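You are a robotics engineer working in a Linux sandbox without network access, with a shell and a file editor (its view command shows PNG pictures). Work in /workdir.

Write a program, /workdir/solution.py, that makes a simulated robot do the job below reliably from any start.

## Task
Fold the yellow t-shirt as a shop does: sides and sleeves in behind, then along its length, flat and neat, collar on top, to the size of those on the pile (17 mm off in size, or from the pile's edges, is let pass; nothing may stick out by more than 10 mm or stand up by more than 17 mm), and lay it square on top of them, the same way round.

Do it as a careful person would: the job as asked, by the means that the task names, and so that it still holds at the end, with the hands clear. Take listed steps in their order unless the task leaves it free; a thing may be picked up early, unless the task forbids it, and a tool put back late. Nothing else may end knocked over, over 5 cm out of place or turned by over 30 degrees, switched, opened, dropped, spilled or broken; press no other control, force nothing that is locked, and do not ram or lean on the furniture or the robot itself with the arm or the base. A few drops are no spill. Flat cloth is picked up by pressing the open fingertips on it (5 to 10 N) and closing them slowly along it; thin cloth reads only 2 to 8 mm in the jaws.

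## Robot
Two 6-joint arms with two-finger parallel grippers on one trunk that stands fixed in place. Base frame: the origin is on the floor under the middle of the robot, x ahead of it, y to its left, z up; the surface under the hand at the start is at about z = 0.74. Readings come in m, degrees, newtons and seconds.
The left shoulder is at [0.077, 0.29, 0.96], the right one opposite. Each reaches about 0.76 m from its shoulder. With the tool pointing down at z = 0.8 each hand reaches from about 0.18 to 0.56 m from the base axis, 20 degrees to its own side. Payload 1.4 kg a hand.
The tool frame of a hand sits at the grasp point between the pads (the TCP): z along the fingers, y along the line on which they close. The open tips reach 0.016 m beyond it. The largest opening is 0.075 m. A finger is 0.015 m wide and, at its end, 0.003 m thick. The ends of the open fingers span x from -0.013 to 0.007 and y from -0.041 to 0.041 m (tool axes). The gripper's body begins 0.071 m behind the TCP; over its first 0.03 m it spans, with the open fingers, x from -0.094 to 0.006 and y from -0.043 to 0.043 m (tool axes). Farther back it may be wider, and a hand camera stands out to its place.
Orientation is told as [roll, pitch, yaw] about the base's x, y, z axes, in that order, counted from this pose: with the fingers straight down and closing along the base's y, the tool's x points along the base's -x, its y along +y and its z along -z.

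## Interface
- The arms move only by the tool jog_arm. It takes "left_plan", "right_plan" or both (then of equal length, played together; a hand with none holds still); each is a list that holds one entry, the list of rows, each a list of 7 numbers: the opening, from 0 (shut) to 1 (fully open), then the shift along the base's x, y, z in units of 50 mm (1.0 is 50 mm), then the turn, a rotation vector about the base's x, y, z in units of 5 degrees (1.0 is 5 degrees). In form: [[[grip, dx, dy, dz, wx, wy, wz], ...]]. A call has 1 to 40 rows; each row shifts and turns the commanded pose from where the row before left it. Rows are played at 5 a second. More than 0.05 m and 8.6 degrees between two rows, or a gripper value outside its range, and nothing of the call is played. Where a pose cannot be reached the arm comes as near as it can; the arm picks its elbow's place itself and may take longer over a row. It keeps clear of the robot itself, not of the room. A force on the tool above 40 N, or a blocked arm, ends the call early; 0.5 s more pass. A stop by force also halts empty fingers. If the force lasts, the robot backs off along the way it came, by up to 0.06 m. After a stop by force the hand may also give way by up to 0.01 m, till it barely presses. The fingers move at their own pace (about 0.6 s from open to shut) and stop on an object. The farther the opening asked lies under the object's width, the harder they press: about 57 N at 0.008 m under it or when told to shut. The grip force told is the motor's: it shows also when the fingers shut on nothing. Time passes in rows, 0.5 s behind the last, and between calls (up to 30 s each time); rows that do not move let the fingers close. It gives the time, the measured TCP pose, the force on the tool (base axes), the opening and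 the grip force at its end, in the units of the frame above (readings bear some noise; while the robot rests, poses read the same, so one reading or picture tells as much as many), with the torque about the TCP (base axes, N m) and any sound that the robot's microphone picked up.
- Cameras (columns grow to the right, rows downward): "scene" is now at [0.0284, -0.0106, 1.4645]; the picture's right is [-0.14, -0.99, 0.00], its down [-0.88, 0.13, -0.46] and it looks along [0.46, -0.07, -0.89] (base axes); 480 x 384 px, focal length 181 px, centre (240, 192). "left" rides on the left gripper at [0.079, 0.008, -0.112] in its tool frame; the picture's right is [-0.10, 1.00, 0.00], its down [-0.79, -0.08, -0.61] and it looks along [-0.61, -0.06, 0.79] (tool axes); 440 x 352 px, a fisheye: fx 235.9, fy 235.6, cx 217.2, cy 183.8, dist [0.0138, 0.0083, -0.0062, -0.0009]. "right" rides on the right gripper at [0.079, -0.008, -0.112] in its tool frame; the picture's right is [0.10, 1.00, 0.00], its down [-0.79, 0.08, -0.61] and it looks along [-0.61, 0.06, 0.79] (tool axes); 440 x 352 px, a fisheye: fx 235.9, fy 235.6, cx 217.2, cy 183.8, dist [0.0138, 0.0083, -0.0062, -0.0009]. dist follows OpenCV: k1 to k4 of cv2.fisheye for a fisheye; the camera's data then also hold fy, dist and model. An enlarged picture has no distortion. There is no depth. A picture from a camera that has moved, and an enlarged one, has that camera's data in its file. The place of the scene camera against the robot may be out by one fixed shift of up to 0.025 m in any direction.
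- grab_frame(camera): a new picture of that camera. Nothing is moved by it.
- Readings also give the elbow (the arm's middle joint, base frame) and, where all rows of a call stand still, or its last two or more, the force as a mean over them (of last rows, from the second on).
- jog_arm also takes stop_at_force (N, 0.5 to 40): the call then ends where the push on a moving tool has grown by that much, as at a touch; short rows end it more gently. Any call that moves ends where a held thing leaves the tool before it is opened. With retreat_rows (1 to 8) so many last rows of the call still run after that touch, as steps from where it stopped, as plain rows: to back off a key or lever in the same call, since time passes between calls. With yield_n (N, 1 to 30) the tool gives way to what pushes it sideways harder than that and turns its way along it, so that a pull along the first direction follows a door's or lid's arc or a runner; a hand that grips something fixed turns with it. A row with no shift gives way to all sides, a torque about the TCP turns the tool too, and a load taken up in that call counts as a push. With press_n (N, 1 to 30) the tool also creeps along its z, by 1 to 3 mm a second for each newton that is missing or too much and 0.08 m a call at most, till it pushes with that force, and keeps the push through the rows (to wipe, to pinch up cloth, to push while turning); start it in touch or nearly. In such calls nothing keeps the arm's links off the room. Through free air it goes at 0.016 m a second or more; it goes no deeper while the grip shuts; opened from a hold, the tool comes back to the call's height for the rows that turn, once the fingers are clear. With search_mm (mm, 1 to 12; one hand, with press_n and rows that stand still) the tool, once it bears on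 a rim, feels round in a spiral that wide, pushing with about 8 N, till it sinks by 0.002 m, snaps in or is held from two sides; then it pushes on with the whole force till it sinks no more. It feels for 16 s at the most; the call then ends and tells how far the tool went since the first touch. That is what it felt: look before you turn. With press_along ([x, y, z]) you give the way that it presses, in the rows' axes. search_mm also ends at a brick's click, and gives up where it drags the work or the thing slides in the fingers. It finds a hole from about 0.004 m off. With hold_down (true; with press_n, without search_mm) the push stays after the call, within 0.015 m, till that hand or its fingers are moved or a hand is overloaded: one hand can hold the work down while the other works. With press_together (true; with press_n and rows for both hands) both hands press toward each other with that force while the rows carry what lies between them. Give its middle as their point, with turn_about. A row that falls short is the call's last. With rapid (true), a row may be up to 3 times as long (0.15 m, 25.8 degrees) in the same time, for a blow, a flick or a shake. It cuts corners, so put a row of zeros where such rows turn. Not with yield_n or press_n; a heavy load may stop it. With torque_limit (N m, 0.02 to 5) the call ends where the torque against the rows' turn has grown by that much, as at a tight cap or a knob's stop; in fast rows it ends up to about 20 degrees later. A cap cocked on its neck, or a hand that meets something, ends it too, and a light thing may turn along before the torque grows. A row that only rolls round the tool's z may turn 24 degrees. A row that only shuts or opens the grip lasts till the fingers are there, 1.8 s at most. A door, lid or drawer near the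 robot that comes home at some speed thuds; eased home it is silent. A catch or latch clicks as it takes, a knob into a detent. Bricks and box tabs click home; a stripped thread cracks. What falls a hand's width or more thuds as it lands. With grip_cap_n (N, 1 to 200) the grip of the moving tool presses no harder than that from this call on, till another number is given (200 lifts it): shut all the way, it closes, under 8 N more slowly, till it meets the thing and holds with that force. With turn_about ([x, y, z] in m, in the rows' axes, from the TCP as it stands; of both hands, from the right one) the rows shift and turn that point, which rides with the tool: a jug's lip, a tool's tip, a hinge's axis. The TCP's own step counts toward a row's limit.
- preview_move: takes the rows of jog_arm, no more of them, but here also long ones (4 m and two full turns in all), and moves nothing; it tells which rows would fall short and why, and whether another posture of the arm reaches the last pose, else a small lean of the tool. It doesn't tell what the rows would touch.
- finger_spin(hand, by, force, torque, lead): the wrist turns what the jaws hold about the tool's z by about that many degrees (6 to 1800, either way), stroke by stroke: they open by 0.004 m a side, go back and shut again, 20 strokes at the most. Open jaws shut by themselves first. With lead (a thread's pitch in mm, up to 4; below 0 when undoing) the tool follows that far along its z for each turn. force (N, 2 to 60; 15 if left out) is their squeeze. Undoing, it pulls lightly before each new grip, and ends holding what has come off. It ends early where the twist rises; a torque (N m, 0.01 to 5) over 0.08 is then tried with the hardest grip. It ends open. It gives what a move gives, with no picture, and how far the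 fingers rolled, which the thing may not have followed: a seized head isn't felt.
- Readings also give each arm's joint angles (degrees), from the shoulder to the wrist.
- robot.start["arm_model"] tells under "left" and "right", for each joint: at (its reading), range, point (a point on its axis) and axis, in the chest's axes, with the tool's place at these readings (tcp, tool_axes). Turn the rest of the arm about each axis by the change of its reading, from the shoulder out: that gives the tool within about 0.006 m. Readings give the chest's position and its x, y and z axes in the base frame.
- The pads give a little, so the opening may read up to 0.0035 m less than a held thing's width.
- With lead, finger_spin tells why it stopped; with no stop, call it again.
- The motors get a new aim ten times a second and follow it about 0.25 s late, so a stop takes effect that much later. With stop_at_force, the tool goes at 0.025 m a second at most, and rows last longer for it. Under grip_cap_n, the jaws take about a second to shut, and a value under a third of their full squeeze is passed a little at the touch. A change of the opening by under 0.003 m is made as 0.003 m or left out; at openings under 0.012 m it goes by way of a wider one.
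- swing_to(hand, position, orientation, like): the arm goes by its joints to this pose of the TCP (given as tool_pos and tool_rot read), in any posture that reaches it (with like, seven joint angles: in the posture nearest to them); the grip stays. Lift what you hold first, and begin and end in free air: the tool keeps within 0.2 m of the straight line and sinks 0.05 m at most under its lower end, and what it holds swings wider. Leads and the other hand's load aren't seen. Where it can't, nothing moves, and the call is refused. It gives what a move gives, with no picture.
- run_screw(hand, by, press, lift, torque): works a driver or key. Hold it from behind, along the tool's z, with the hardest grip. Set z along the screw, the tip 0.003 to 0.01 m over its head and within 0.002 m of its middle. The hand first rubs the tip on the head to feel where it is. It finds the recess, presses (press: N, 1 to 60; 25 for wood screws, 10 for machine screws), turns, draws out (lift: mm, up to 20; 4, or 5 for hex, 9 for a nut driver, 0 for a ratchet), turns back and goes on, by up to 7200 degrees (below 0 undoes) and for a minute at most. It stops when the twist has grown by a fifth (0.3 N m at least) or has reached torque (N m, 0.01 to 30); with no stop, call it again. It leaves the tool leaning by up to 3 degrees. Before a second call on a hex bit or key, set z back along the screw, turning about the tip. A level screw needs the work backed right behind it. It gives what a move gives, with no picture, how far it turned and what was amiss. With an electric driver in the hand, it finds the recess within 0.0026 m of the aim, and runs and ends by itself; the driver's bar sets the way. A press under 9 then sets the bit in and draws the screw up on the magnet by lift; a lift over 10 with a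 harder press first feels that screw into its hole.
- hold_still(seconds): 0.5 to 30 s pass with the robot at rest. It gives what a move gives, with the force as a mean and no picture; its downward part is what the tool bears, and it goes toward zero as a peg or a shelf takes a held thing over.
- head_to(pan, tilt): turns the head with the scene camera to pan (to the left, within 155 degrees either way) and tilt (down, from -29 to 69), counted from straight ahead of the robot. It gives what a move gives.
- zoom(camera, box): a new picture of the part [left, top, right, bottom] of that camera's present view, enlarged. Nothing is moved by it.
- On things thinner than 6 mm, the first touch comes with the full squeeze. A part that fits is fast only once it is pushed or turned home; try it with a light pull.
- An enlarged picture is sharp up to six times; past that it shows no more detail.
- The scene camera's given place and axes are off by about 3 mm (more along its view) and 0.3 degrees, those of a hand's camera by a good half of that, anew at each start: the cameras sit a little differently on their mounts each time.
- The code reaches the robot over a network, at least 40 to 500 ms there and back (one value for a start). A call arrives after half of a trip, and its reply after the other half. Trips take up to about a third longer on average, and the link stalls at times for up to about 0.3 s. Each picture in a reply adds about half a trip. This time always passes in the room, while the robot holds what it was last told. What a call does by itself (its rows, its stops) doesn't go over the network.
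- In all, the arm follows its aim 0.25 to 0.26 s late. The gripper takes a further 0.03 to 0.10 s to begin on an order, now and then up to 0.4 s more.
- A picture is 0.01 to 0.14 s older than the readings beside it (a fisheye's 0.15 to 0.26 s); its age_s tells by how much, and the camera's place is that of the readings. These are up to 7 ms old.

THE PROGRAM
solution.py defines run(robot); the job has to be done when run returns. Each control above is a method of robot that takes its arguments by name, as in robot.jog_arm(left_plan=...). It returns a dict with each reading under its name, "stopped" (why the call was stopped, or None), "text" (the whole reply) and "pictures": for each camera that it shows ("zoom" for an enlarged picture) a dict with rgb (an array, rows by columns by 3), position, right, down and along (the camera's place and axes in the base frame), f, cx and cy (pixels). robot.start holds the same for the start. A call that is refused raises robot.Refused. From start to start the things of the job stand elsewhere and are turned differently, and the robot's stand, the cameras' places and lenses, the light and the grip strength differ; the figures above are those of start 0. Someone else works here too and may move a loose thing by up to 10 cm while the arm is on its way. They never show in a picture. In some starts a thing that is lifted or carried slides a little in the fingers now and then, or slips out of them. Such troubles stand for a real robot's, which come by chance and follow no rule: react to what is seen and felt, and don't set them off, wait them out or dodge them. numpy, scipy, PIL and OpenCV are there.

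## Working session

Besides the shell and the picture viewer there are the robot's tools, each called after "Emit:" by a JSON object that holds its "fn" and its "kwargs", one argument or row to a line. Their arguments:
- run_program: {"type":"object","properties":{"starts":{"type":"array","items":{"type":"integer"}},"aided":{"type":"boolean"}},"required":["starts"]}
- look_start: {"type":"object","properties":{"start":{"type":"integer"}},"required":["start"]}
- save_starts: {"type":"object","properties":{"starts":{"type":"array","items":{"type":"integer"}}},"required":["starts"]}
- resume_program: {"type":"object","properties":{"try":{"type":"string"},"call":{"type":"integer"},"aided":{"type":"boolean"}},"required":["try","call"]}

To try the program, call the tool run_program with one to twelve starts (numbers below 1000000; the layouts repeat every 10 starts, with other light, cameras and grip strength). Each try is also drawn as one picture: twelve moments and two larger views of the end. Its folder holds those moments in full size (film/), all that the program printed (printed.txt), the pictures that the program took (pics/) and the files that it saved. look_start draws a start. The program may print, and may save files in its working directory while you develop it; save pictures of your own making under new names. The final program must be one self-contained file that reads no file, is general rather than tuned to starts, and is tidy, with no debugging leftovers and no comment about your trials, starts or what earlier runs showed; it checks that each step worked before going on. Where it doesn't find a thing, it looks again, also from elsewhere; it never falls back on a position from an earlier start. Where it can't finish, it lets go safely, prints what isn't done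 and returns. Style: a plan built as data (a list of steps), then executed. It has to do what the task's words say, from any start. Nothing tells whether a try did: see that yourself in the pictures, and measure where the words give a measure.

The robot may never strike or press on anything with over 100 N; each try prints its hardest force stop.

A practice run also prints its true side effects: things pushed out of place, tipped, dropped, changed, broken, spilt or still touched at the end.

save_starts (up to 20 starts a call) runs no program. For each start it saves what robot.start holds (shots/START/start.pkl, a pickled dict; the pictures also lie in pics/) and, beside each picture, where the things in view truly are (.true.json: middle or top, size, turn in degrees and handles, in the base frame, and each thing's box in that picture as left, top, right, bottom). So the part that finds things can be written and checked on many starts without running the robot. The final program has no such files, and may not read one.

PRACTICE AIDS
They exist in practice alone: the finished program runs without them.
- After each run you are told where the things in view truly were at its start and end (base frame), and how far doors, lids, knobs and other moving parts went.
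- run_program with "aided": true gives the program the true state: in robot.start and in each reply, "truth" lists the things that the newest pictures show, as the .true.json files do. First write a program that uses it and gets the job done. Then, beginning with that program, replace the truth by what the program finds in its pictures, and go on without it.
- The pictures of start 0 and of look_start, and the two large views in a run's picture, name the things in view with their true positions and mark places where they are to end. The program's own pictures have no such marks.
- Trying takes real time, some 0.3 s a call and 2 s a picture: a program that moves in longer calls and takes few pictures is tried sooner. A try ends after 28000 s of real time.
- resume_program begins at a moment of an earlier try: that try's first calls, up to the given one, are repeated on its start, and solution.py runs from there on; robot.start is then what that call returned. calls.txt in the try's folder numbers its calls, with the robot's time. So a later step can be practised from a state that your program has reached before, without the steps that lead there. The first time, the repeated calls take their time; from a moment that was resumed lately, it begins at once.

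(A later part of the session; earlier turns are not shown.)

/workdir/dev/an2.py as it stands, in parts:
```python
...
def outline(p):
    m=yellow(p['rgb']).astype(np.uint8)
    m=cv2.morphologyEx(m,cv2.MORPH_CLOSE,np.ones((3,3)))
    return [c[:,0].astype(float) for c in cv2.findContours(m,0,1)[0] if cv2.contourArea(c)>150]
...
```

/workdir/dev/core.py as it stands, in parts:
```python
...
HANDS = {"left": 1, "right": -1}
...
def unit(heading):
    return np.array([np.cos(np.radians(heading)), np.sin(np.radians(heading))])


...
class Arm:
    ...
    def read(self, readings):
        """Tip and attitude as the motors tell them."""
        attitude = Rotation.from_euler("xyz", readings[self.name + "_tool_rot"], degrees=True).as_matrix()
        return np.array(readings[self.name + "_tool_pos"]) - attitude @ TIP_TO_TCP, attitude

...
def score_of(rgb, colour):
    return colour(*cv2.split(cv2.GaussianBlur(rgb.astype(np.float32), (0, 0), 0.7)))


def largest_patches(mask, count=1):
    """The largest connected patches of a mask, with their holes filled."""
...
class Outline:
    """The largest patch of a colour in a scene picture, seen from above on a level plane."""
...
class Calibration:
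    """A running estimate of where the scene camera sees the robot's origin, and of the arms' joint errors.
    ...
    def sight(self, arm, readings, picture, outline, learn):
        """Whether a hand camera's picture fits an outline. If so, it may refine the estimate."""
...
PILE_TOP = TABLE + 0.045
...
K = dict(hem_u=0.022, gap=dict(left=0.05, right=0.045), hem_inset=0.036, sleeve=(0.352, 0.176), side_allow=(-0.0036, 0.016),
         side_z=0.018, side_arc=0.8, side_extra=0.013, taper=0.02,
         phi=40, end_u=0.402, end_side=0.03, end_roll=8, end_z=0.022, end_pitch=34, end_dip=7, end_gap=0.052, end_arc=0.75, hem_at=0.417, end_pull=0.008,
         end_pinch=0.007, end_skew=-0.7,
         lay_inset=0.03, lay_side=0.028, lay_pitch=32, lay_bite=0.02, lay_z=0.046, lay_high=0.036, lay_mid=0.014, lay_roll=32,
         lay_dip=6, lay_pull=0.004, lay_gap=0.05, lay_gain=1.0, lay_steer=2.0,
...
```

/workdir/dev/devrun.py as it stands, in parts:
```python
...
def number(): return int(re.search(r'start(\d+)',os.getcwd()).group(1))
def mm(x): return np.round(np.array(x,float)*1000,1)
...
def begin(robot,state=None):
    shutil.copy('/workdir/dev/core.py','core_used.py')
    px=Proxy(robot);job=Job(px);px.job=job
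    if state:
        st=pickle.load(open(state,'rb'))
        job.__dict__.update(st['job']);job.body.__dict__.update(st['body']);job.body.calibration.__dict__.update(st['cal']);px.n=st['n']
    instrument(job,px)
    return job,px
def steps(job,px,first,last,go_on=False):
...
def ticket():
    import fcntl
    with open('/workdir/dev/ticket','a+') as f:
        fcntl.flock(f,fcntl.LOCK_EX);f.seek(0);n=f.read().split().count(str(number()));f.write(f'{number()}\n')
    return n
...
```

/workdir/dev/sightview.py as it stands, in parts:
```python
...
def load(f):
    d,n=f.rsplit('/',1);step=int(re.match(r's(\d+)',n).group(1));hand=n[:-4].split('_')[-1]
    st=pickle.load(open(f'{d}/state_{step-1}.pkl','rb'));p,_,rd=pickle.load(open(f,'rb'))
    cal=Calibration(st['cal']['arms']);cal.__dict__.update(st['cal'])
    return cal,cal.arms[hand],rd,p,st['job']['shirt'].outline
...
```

```bash
cd /workdir; python - <<'EOF'
import cv2,glob,numpy as np
num=lambda f:int(f.split('_')[-2])
rows=[]
for c in('left','right','zoom'):
    fs=sorted(glob.glob(f'runs/037_start1084/s7f_*_{c}.png'),key=num)
    rows.append(np.hstack([cv2.resize((255*(cv2.imread(f)/255.)**.7).astype('u1'),(330,264),interpolation=cv2.INTER_AREA) for f in fs]))
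cv2.imwrite('dev/m.png',np.vstack(rows))
EOF
cat runs/037_start1084/log.txt | cut -c1-150 | tail -22
```

```text
   59 sight l True [0.9 2.4] innov [-2.   3.4  0.2 -0.   0.8  0. ] sd [1.9 1.3 2.  0.5 0.6 0.6]
   60 sight r True [1.  5.2] innov [-4.  -1.2  1.2 -0.3  1.4  0.2] sd [1.9 1.2 2.1 0.6 0.7 0.6]
   61 pinch      t=124 w=44 l p=[300  53 747] o=[-128   34    7] err=[-5.   3.9  0.6] F=[-3.9  2.1 12.5] op=3.2 gf=58
   61 pinch      t=124 w=44 r p=[302 -69 747] o=[132  34  -7] err=[-8.4 -5.6  0.8] F=[-4.1 -2.8 12.1] op=2.9 gf=58
   62 follow [-9.6 -4.4] 2.2 hands [396.2 -80.8] [404.6  50.7]
   63 carry      t=127 w=74 l p=[383  63 878] o=[-108   34    3] err=[-1.7 -0.1 -4.5] F=[-9.3  2.2 -2. ] op=3.2 gf=58
   63 carry      t=127 w=74 r p=[386 -72 884] o=[112  34  -3] err=[ 1.5  0.8 -1.8] F=[-8.4 -3.9 -2.2] op=2.9 gf=58
   67 carry      t=129 w=124 l p=[472  70 896] o=[-88  34   0] err=[-0.3 -0.5 -2.5] F=[-0.4 -0.3 -0.5] op=3.1 gf=58
   67 carry      t=129 w=124 r p=[479 -69 902] o=[92 34  0] err=[1.5 0.9 0.3] F=[-11.7  -3.1  -3.2] op=2.9 gf=58
   71 carry      t=132 w=171 l p=[560  77 877] o=[-67  34  -4] err=[-2.3 -1.1 -2.5] F=[-14.8   2.5  -3.5] op=3.1 gf=58
   71 carry      t=132 w=171 r p=[572 -66 883] o=[73 34  4] err=[1.4 0.5 0.5] F=[-15.8  -4.7  -3.9] op=2.8 gf=58
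   75 carry      t=134 w=208 l p=[607  80 847] o=[-57  34  -6] err=[ 0.6 -2.5 -0.5] F=[-16.3   3.7  -1.8] op=3.1 gf=58
   75 carry      t=134 w=208 r p=[621 -65 852] o=[62 34  6] err=[-1.7  1.   0.6] F=[-11.2  -3.1   0.5] op=2.9 gf=58
   79 carry      t=136 w=235 l p=[637  83 807] o=[-49  34  -8] err=[-0.9 -2.2 -0.4] F=[-17.1   3.9   0.4] op=3.1 gf=58
   79 carry      t=136 w=235 r p=[653 -64 810] o=[55 34  8] err=[-1.1  2.1  1.4] F=[-3.2 -0.4  0.5] op=2.9 gf=58
   83 carry      t=138 w=255 l p=[648  83 762] o=[-47  34  -8] err=[ 1.7 -3.   2.6] F=[-18.3   4.4   1.7] op=3.1 gf=58
   83 carry      t=138 w=255 r p=[664 -64 762] o=[53 34  8] err=[-0.   1.8  3.9] F=[-15.8  -3.    2. ] op=2.9 gf=58
   90 let_go     t=144 w=295 l p=[676 109 822] o=[-47  34  -2] err=[-0.2 -1.3 -2.5] F=[16.7 -3.6 -2.2] op=18.1 gf=0
   90 let_go     t=144 w=295 r p=[695 -86 822] o=[53 34  2] err=[ 1.6  0.6 -0.9] F=[-2.2  0.  -1.5] op=17.9 gf=0
   93 shirt m=[594.6   5.4] h=3.5 ax=3.5 left=[89.1 99. ] right=[80.8 91. ] end=[235.1 224.6] W=186 L=222 res=1.3 out=6.2 in=-7.7 top 0.776
== state 7 saved at call 93
TRUTH 7 hemspread=37 neck-hem lateral=0 along=8 sides=[180. 184. 196. 184.] top=0.776 
```

View /workdir/dev/m.png

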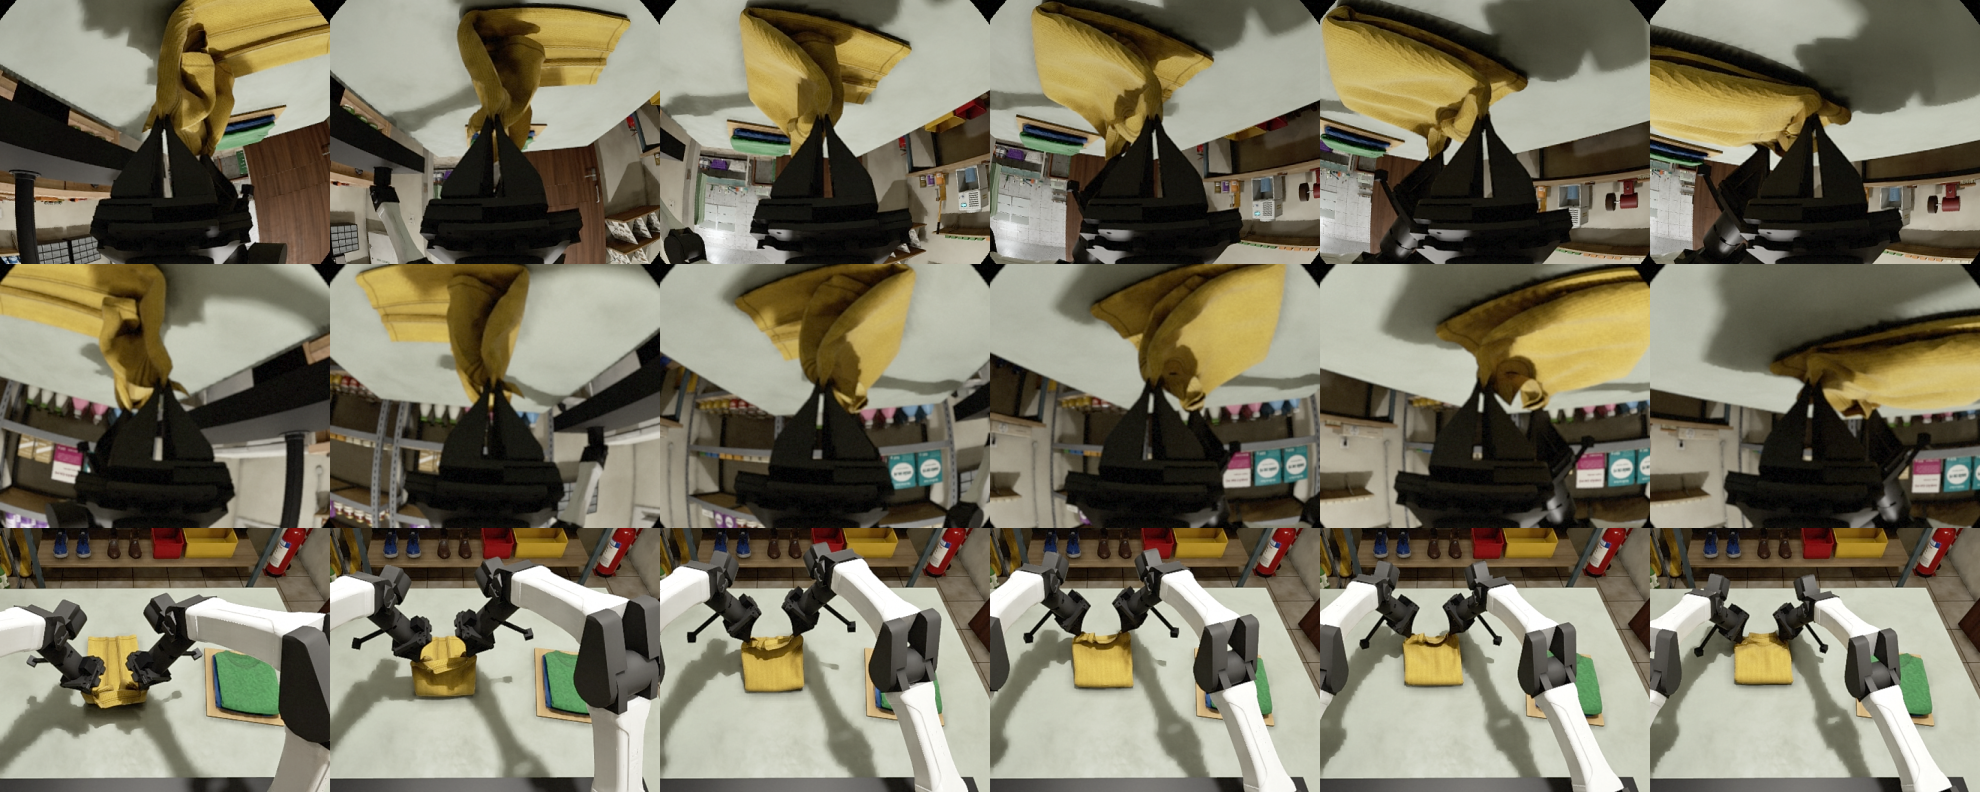

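```bash
cd /workdir && rm -f dev/ticket && cat >> dev/devrun.py <<'EOF'

def cuffs(job,px):
    t=px.truth;s=job.shirt;C=np.array(t['corners'])[:,:2];c=C.mean(0);h=np.array(t['own_corners'])[:2,:2]
    A=np.array([unit(s.axis),unit(s.axis+90)])
    return f"cuffs={mm((np.array(t['own_corners'])[2:,:2]-c)@A.T).tolist()} neck={mm((np.array(t['neck'][:2])-c)@A.T)} hem={mm((h.mean(0)-c)@A.T)} top={t['top_z']}"
EOF
cat > solution.py <<'EOF'
import sys; sys.path.insert(0,'/workdir/dev')
from devrun import *
def run(robot):
    n=number();job,px=begin(robot,f'/workdir/runs/036_start{n}/state_6.pkl')
    v=[dict(end_arc=.35),dict(end_arc=.5),dict(end_arc=.75),dict(end_arc=.62)][ticket()%4]
    K.update(v)
    steps(job,px,7,8,go_on=True);print(v,cuffs(job,px))
EOF
```

```text
(no output)
```

Emit:
{"fn": "resume_program", "kwargs": {
  "try": "036_start1084",
  "call": 57,
  "aided": true
}}

```text
start 1084: the program ran to its end; ended at 138 s after 10 calls; force stops 0; side effects: none; picture: runs/038_start1084/film.png
truly, at the start (base frame, m): yellow t-shirt middle [0.497, 0.01, 0.742], its own corners (two of the hem, then the upper outer ends) [[0.29, -0.186, 0.742], [0.245, 0.144, 0.742], [0.577, 0.275, 0.743], [0.645, -0.225, 0.743]], the middle of its top edge [0.698, 0.037, 0.742], 100% lying open; folded green t-shirt middle [0.469, -0.4, 0.78], turned -98.0 degrees; folded blue t-shirt middle [0.479, -0.404, 0.759], turned -100.0 degrees; linen board middle [0.475, -0.396, 0.744], turned -99.0 degrees
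truly, at the end (base frame, m): yellow t-shirt middle [0.607, 0.008, 0.754], its own corners (two of the hem, then the upper outer ends) [[0.738, 0.024, 0.754], [0.739, -0.014, 0.754], [0.567, -0.018, 0.752], [0.589, 0.041, 0.751]], the middle of its top edge [0.689, 0.015, 0.754], 29% lying open; folded green t-shirt middle [0.469, -0.4, 0.78], turned -98.0 degrees; folded blue t-shirt middle [0.479, -0.404, 0.759], turned -100.0 degrees; linen board middle [0.475, -0.396, 0.744], turned -99.0 degrees
{'end_arc': 0.35} cuffs=[[-63.6, -19.0], [-37.9, 38.5]] neck=[60.3  6.2] hem=[109.   -6.9] top=0.778
```

Emit:
{"fn": "resume_program", "kwargs": {
  "try": "036_start1084",
  "call": 57,
  "aided": true
}}

```text
start 1084: the program ran to its end; ended at 138 s after 10 calls; force stops 0; side effects: none; picture: runs/039_start1084/film.png
truly, at the start (base frame, m): yellow t-shirt middle [0.497, 0.01, 0.742], its own corners (two of the hem, then the upper outer ends) [[0.29, -0.186, 0.742], [0.245, 0.144, 0.742], [0.577, 0.275, 0.743], [0.645, -0.225, 0.743]], the middle of its top edge [0.698, 0.037, 0.742], 100% lying open; folded green t-shirt middle [0.469, -0.4, 0.78], turned -98.0 degrees; folded blue t-shirt middle [0.479, -0.404, 0.759], turned -100.0 degrees; linen board middle [0.475, -0.396, 0.744], turned -99.0 degrees
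truly, at the end (base frame, m): yellow t-shirt middle [0.591, 0.008, 0.755], its own corners (two of the hem, then the upper outer ends) [[0.7, 0.028, 0.751], [0.701, -0.011, 0.754], [0.568, -0.032, 0.753], [0.587, 0.038, 0.749]], the middle of its top edge [0.69, 0.013, 0.751], 27% lying open; folded green t-shirt middle [0.469, -0.4, 0.78], turned -98.0 degrees; folded blue t-shirt middle [0.479, -0.404, 0.759], turned -100.0 degrees; linen board middle [0.475, -0.396, 0.744], turned -99.0 degrees
{'end_arc': 0.5} cuffs=[[-34.4, -36.7], [-10.1, 31.6]] neck=[90.7 -1.2] hem=[100.8  -6.5] top=0.777
```

Emit:
{"fn": "resume_program", "kwargs": {
  "try": "036_start1084",
  "call": 57,
  "aided": true
}}

```text
start 1084: the program ran to its end; ended at 138 s after 10 calls; force stops 0; side effects: none; picture: runs/040_start1084/film.png
truly, at the start (base frame, m): yellow t-shirt middle [0.497, 0.01, 0.742], its own corners (two of the hem, then the upper outer ends) [[0.29, -0.186, 0.742], [0.245, 0.144, 0.742], [0.577, 0.275, 0.743], [0.645, -0.225, 0.743]], the middle of its top edge [0.698, 0.037, 0.742], 100% lying open; folded green t-shirt middle [0.469, -0.4, 0.78], turned -98.0 degrees; folded blue t-shirt middle [0.479, -0.404, 0.759], turned -100.0 degrees; linen board middle [0.475, -0.396, 0.744], turned -99.0 degrees
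truly, at the end (base frame, m): yellow t-shirt middle [0.576, 0.007, 0.755], its own corners (two of the hem, then the upper outer ends) [[0.667, 0.026, 0.75], [0.67, -0.012, 0.75], [0.559, -0.052, 0.749], [0.59, 0.059, 0.749]], the middle of its top edge [0.688, 0.013, 0.742], 27% lying open; folded green t-shirt middle [0.469, -0.4, 0.78], turned -98.0 degrees; folded blue t-shirt middle [0.479, -0.404, 0.759], turned -100.0 degrees; linen board middle [0.475, -0.396, 0.744], turned -99.0 degrees
{'end_arc': 0.75} cuffs=[[-24.6, -63.2], [14.3, 45.4]] neck=[108.7  -7.5] hem=[ 88.9 -12.1] top=0.775
```

```bash
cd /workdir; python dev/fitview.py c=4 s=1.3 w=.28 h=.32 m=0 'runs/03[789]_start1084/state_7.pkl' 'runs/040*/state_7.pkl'
```

```text
(417, 1460, 3)
```

View /workdir/dev/m.png

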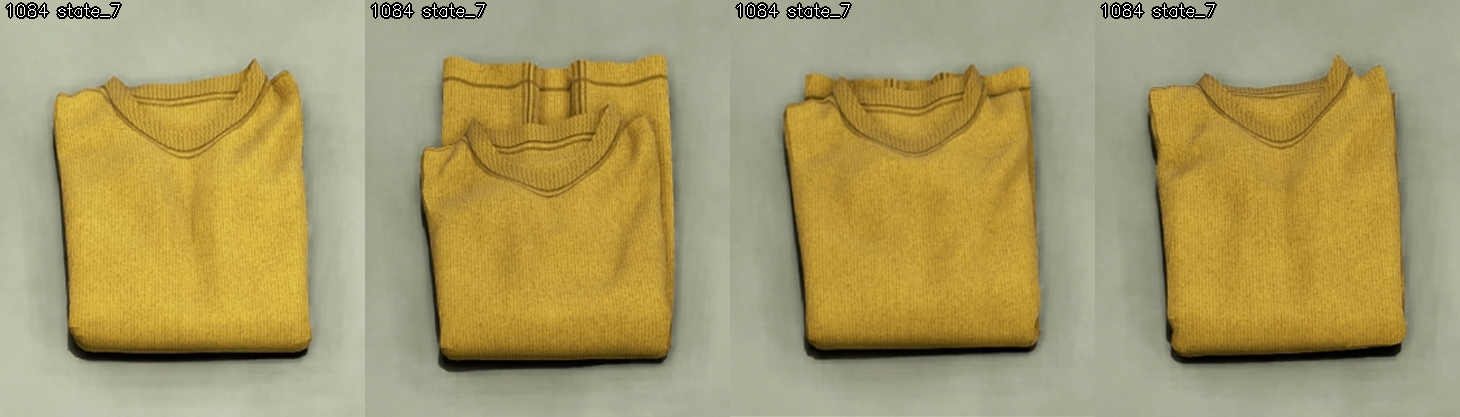

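```bash
cd /workdir && cat > dev/alongs.py <<'EOF'
import re,glob,pickle,numpy as np,sys
sys.path.insert(0,'/workdir/dev')
from core import *
np.set_printoptions(precision=1,suppress=True,linewidth=200)
num=lambda f:int(f.split('_')[-2])
R=[]
for d in sorted(sum((glob.glob(a) for a in sys.argv[1:]),[])):
    if not glob.glob(d+'/state_11.pkl'): continue
    t=open(d+'/log.txt').read();n=int(re.findall(r'(\d+) drift',t)[-1])
    st=pickle.load(open(d+'/state_11.pkl','rb'))['job'];pile=st['pile'];fin=st['shirt']
    L0=pickle.load(open(d+'/state_10.pkl','rb'))['job']['shirt'].length
    p,T,_=pickle.load(open(d+f'/s11_{n:03d}_zoom.pkl','rb'))
    A=np.array([unit(pile.axis),unit(pile.axis+90)])
    O=Outline(p,deep_yellow,pile.middle-.2,pile.middle+.25,PILE_TOP+.015,.001);al,ac=A@(O.points-pile.middle).T
    far=np.median(al[(abs(ac)<.075)&(al>al.max()-.035)])
    near=np.percentile(al[abs(ac)<.03],5)
    G=Outline(p,green,pile.middle-.2,pile.middle+.25,PILE_TOP,.001);ga,gc=A@(G.points-pile.middle).T;gn=np.percentile(ga[abs(gc)<.05],5)
    pa,pc=A@(pile.outline.points-pile.middle).T;gn0=np.percentile(pa[abs(pc)<.05],5)
    fa,fc=A@(fin.outline.points-pile.middle).T;fnear=np.percentile(fa[abs(fc)<.05],5);ffar=np.median(fa[(abs(fc)<.075)&(fa>fa.max()-.035)])
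    l=re.search(r'TRUTH 11.*',t)[0];box=np.array(eval(re.search(r'box=(\[\[.*?\]\])',l)[1]));neck=eval(re.search(r'neck=(\[.*?\])',l)[1])[0];hem=np.mean(eval(re.search(r'hem=(\[\[.*?\]\])',l)[1]),0)[0]
    tn=np.sort(box[:,0])[:2].mean()
    r=np.r_[np.array([L0,far,al.max(),near,gn0,gn-gn0,fnear,ffar])*1e3,tn,neck,hem];R.append(r)
    print(d[-13:-10],d[-4:],'L0 %.0f far %.0f max %.0f near %.0f gn0 %.0f gslide %.0f | fnear %.0f ffar %.0f | true near %.0f neck %.0f hem %.0f'%tuple(r))
R=np.array(R);print(R.mean(0),'\n',R.std(0))
for nm,y in(('fnear',R[:,6]),('ffar',R[:,7]),('fmid',(R[:,6]+R[:,7])/2)):
    print(nm,'sd',y.std().round(1),*[f'{k}:{(y-R[:,i]).std():.1f}' for k,i in(('far',1),('max',2),('near',3))],'both',(y-(R[:,1]+R[:,3])/2).std().round(1))
EOF
python dev/alongs.py 'runs/03[56]*'
```

```text
035 1060 L0 223 far 117 max 121 near -53 gn0 -113 gslide -9 | fnear -113 ffar 94 | true near -98 neck 99 hem 96
035 1063 L0 217 far 119 max 125 near -11 gn0 -113 gslide -1 | fnear -112 ffar 92 | true near -109 neck 92 hem 84
035 1064 L0 217 far 125 max 136 near -47 gn0 -113 gslide 0 | fnear -109 ffar 99 | true near -108 neck 99 hem 90
035 1065 L0 224 far 117 max 134 near -50 gn0 -114 gslide 0 | fnear -112 ffar 96 | true near -110 neck 96 hem 78
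035 1066 L0 221 far 123 max 132 near 8 gn0 -113 gslide -3 | fnear -110 ffar 99 | true near -104 neck 101 hem 97
035 1067 L0 219 far 122 max 134 near -50 gn0 -113 gslide -2 | fnear -106 ffar 99 | true near -104 neck 102 hem 86
035 1068 L0 218 far 116 max 129 near -52 gn0 -113 gslide -4 | fnear -114 ffar 91 | true near -108 neck 99 hem 78
035 1069 L0 219 far 122 max 126 near -49 gn0 -113 gslide -1 | fnear -110 ffar 100 | true near -104 neck 90 hem 98
035 1073 L0 221 far 119 max 126 near -53 gn0 -113 gslide 0 | fnear -113 ffar 93 | true near -114 neck 89 hem 87
035 1076 L0 221 far 123 max 133 near -4 gn0 -113 gslide 0 | fnear -110 ffar 98 | true near -106 neck 100 hem 88
036 1080 L0 225 far 122 max 131 near 3 gn0 -113 gslide 1 | fnear -134 ffar 93 | true near -113 neck 84 hem 90
036 1081 L0 229 far 123 max 140 near -49 gn0 -113 gslide 0 | fnear -131 ffar 103 | true near -112 neck 71 hem 98
036 1082 L0 221 far 120 max 131 near -40 gn0 -113 gslide -3 | fnear -116 ffar 93 | true near -110 neck 91 hem 90
036 1083 L0 224 far 120 max 128 near -15 gn0 -113 gslide -6 | fnear -109 ffar 98 | true near -104 neck 96 hem 102
036 1084 L0 223 far 119 max 129 near 11 gn0 -114 gslide -0 | fnear -116 ffar 91 | true near -114 neck 86 hem 88
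036 1085 L0 220 far 125 max 131 near -42 gn0 -113 gslide 0 | fnear -107 ffar 101 | true near -106 neck 91 hem 98
036 1086 L0 220 far 122 max 133 near -38 gn0 -113 gslide 0 | fnear -115 ffar 95 | true near -112 neck 82 hem 94
036 1087 L0 221 far 116 max 125 near -40 gn0 -113 gslide -6 | fnear -116 ffar 98 | true near -110 neck 82 hem 98
036 1088 L0 216 far 120 max 130 near -41 gn0 -112 gslide 0 | fnear -115 ffar 92 | true near -110 neck 81 hem 86
036 1089 L0 219 far 120 max 130 near -44 gn0 -113 gslide -6 | fnear -104 ffar 101 | true near -92 neck 103 hem 106
036 1090 L0 214 far 116 max 124 near -8 gn0 -113 gslide -2 | fnear -114 ffar 97 | true near -112 neck 83 hem 98
036 1091 L0 223 far 121 max 129 near -51 gn0 -113 gslide -0 | fnear -110 ffar 102 | true near -107 neck 85 hem 102
[ 220.6  120.4  129.9  -32.5 -113.    -1.9 -113.5   96.6 -107.5   91.    92.4] 
 [ 3.3  2.7  4.3 21.6  0.4  2.7  6.8  3.8  5.1  8.3  7.4]
fnear sd 6.8 far:7.2 max:8.7 near:24.0 both 14.0
ffar sd 3.8 far:3.3 max:4.4 near:22.8 both 12.2
fmid sd 4.3 far:4.3 max:5.9 near:23.1 both 12.6
```

```bash
cd /workdir && cat > dev/masks.py <<'EOF'
import sys,glob,pickle;sys.path.insert(0,'/workdir/dev')
from core import *
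ims=[]
for f in sum((sorted(glob.glob(a)) for a in sys.argv[1:]),[]):
    p=pickle.load(open(f,'rb'))[0];rgb=p['rgb'];m=largest_patches(score_of(rgb,deep_yellow)>0)
    im=rgb[...,::-1].copy();c,_=cv2.findContours(m,cv2.RETR_EXTERNAL,cv2.CHAIN_APPROX_NONE);cv2.drawContours(im,c,-1,(255,0,255),1)
    im=cv2.resize(im,(384,307));cv2.putText(im,f.split('start')[1],(4,14),0,.45,(0,0,255),1);ims.append(im)
while len(ims)%4: ims.append(ims[0]*0)
cv2.imwrite('/workdir/dev/m.png',np.vstack([np.hstack(ims[i:i+4]) for i in range(0,len(ims),4)]))
EOF
python dev/masks.py runs/036_start1080/s12*zoom.pkl runs/036_start1081/s12*zoom.pkl runs/036_start1086/s12_1{08,13}_zoom.pkl runs/036_start1087/s12_1{22,66}_zoom.pkl
```

```text
(no output)
```

View /workdir/dev/m.png

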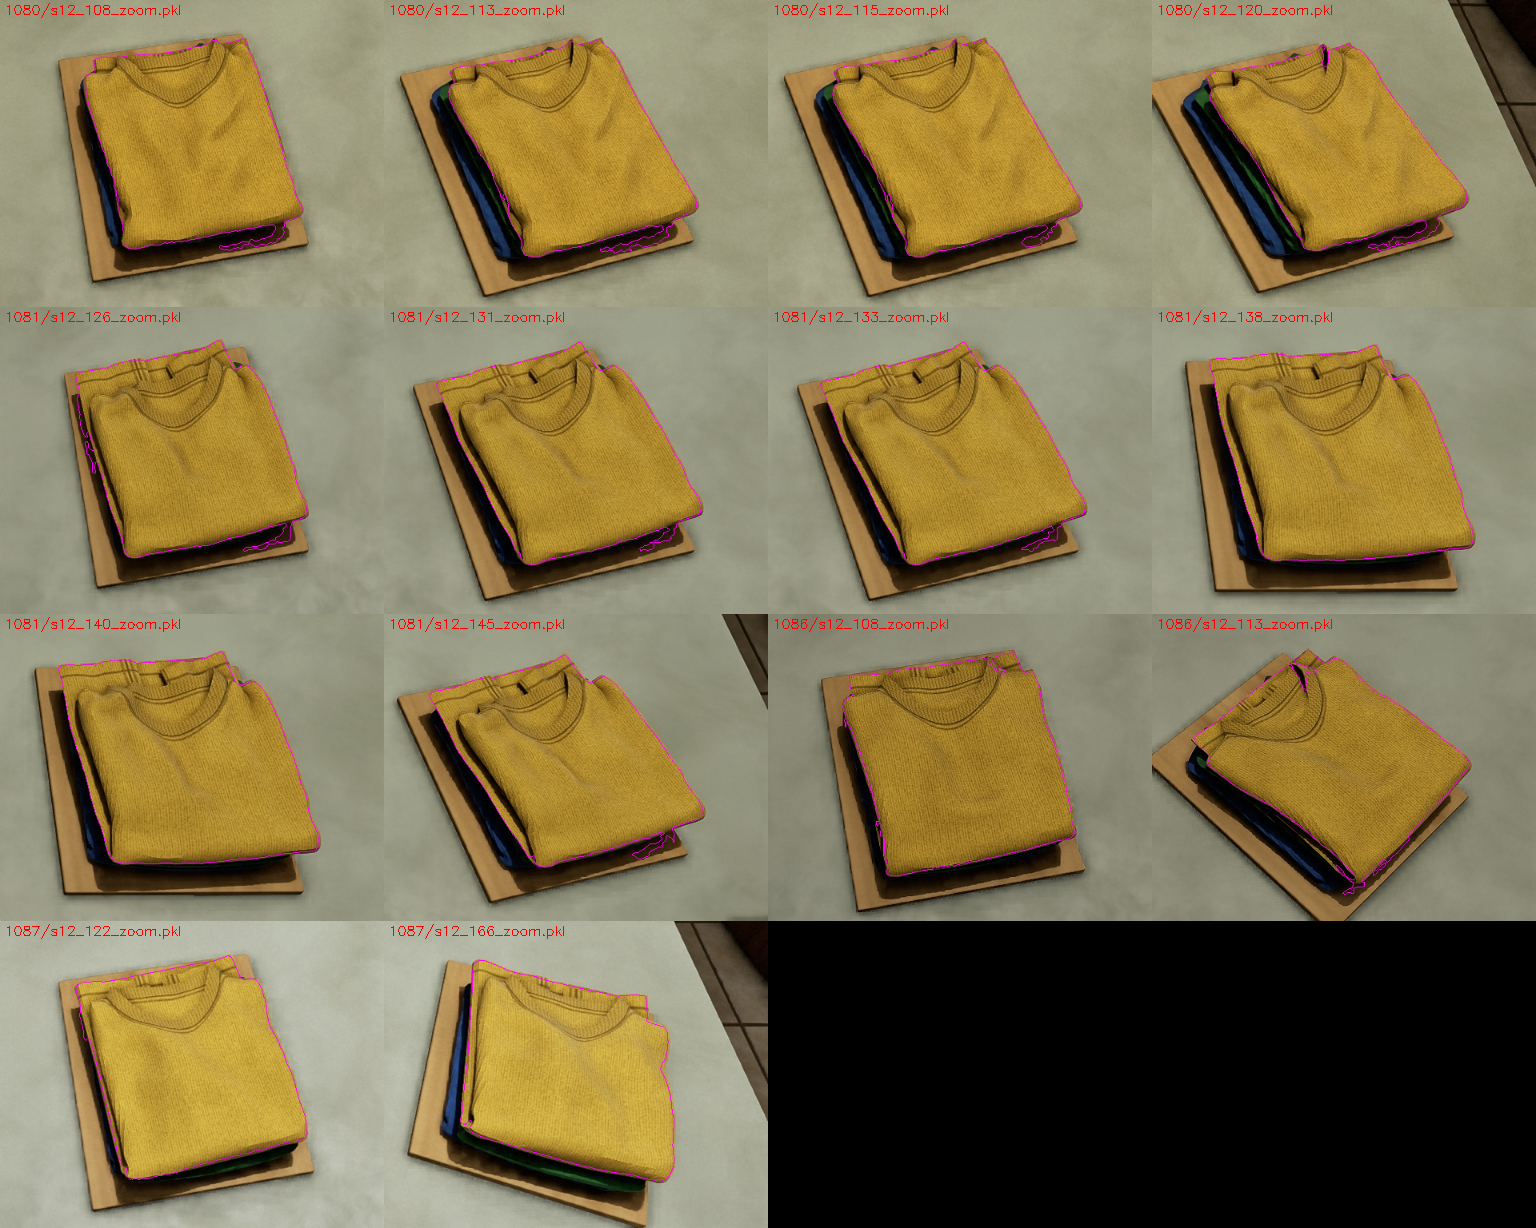

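```bash
cd /workdir && cat > dev/moved.py <<'EOF'
import sys,glob,pickle,copy;sys.path.insert(0,'/workdir/dev')
from core import *
rng=np.random.default_rng(0);num=lambda f:int(f.split('_')[-2])
for step in (1,3,4,5,6,7,8,9,11):
    out={}
    for d in sorted(glob.glob('runs/036*'))[:10]:
        st=pickle.load(open(d+f'/state_{step-1}.pkl','rb'));arms=st['body']['arms']
        O=st['job']['pile' if step==9 else 'shirt'].outline
        fs=[sorted(glob.glob(d+f'/s{step}_*_{h}.pkl'),key=num)[:1] for h in HANDS];fs=sum(fs,[])
        for sh in (0,.015,.03,.06,.1):
            for rep in range(1 if sh==0 else 2):
                o=copy.copy(O);o.low=O.low+sh*unit(rng.uniform(0,360));res=[]
                for f in fs:
                    p,_,r=pickle.load(open(f,'rb'));c=Calibration(arms);c.state,c.spread=st['cal']['state'],st['cal']['spread'];c.fit=(0,0)
                    c.sight(arms[f.split('_')[-1][:-4]],r,p,o,False);res.append(c.fit)
                res=np.array(res);out.setdefault(sh,[]).append((res[:,0].min(),res[:,1].max()))
    s=f'{step}:'
    for sh,v in out.items():
        v=np.array(v);s+=f'  {sh*1000:.0f}mm pass '+'/'.join(f'{np.mean((v[:,0]>=a)&(v[:,1]<=b)):.2f}' for a,b in((.45,40),(.3,40),(.3,25)))
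    print(s,flush=True)
EOF
time python dev/moved.py
```

```text
1:  0mm pass 1.00/1.00/1.00  15mm pass 1.00/1.00/1.00  30mm pass 1.00/1.00/1.00  60mm pass 0.90/0.90/0.75  100mm pass 0.55/0.60/0.55
3:  0mm pass 1.00/1.00/1.00  15mm pass 1.00/1.00/1.00  30mm pass 0.25/0.25/0.00  60mm pass 0.20/0.20/0.00  100mm pass 0.05/0.05/0.05
4:  0mm pass 1.00/1.00/1.00  15mm pass 1.00/1.00/0.80  30mm pass 0.00/0.00/0.00  60mm pass 0.05/0.10/0.05  100mm pass 0.00/0.10/0.10
5:  0mm pass 1.00/1.00/1.00  15mm pass 0.90/0.90/0.40  30mm pass 0.10/0.10/0.05  60mm pass 0.05/0.20/0.00  100mm pass 0.00/0.10/0.10
6:  0mm pass 0.80/0.80/0.80  15mm pass 0.80/0.95/0.50  30mm pass 0.00/0.00/0.00  60mm pass 0.05/0.15/0.10  100mm pass 0.10/0.10/0.05
7:  0mm pass 1.00/1.00/1.00  15mm pass 1.00/1.00/0.60  30mm pass 0.15/0.15/0.00  60mm pass 0.25/0.35/0.25  100mm pass 0.25/0.45/0.35
8:  0mm pass 0.90/1.00/1.00  15mm pass 1.00/1.00/0.80  30mm pass 0.10/0.10/0.05  60mm pass 0.40/0.40/0.35  100mm pass 0.25/0.40/0.10
9:  0mm pass 1.00/1.00/1.00  15mm pass 0.85/0.85/0.65  30mm pass 0.30/0.30/0.05  60mm pass 0.35/0.50/0.35  100mm pass 0.15/0.15/0.15
11:  0mm pass 1.00/1.00/1.00  15mm pass 0.95/1.00/0.70  30mm pass 0.00/0.10/0.10  60mm pass 0.10/0.15/0.05  100mm pass 0.05/0.20/0.05
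real	1m25.820s
user	1m20.511s
sys	0m7.311s
```

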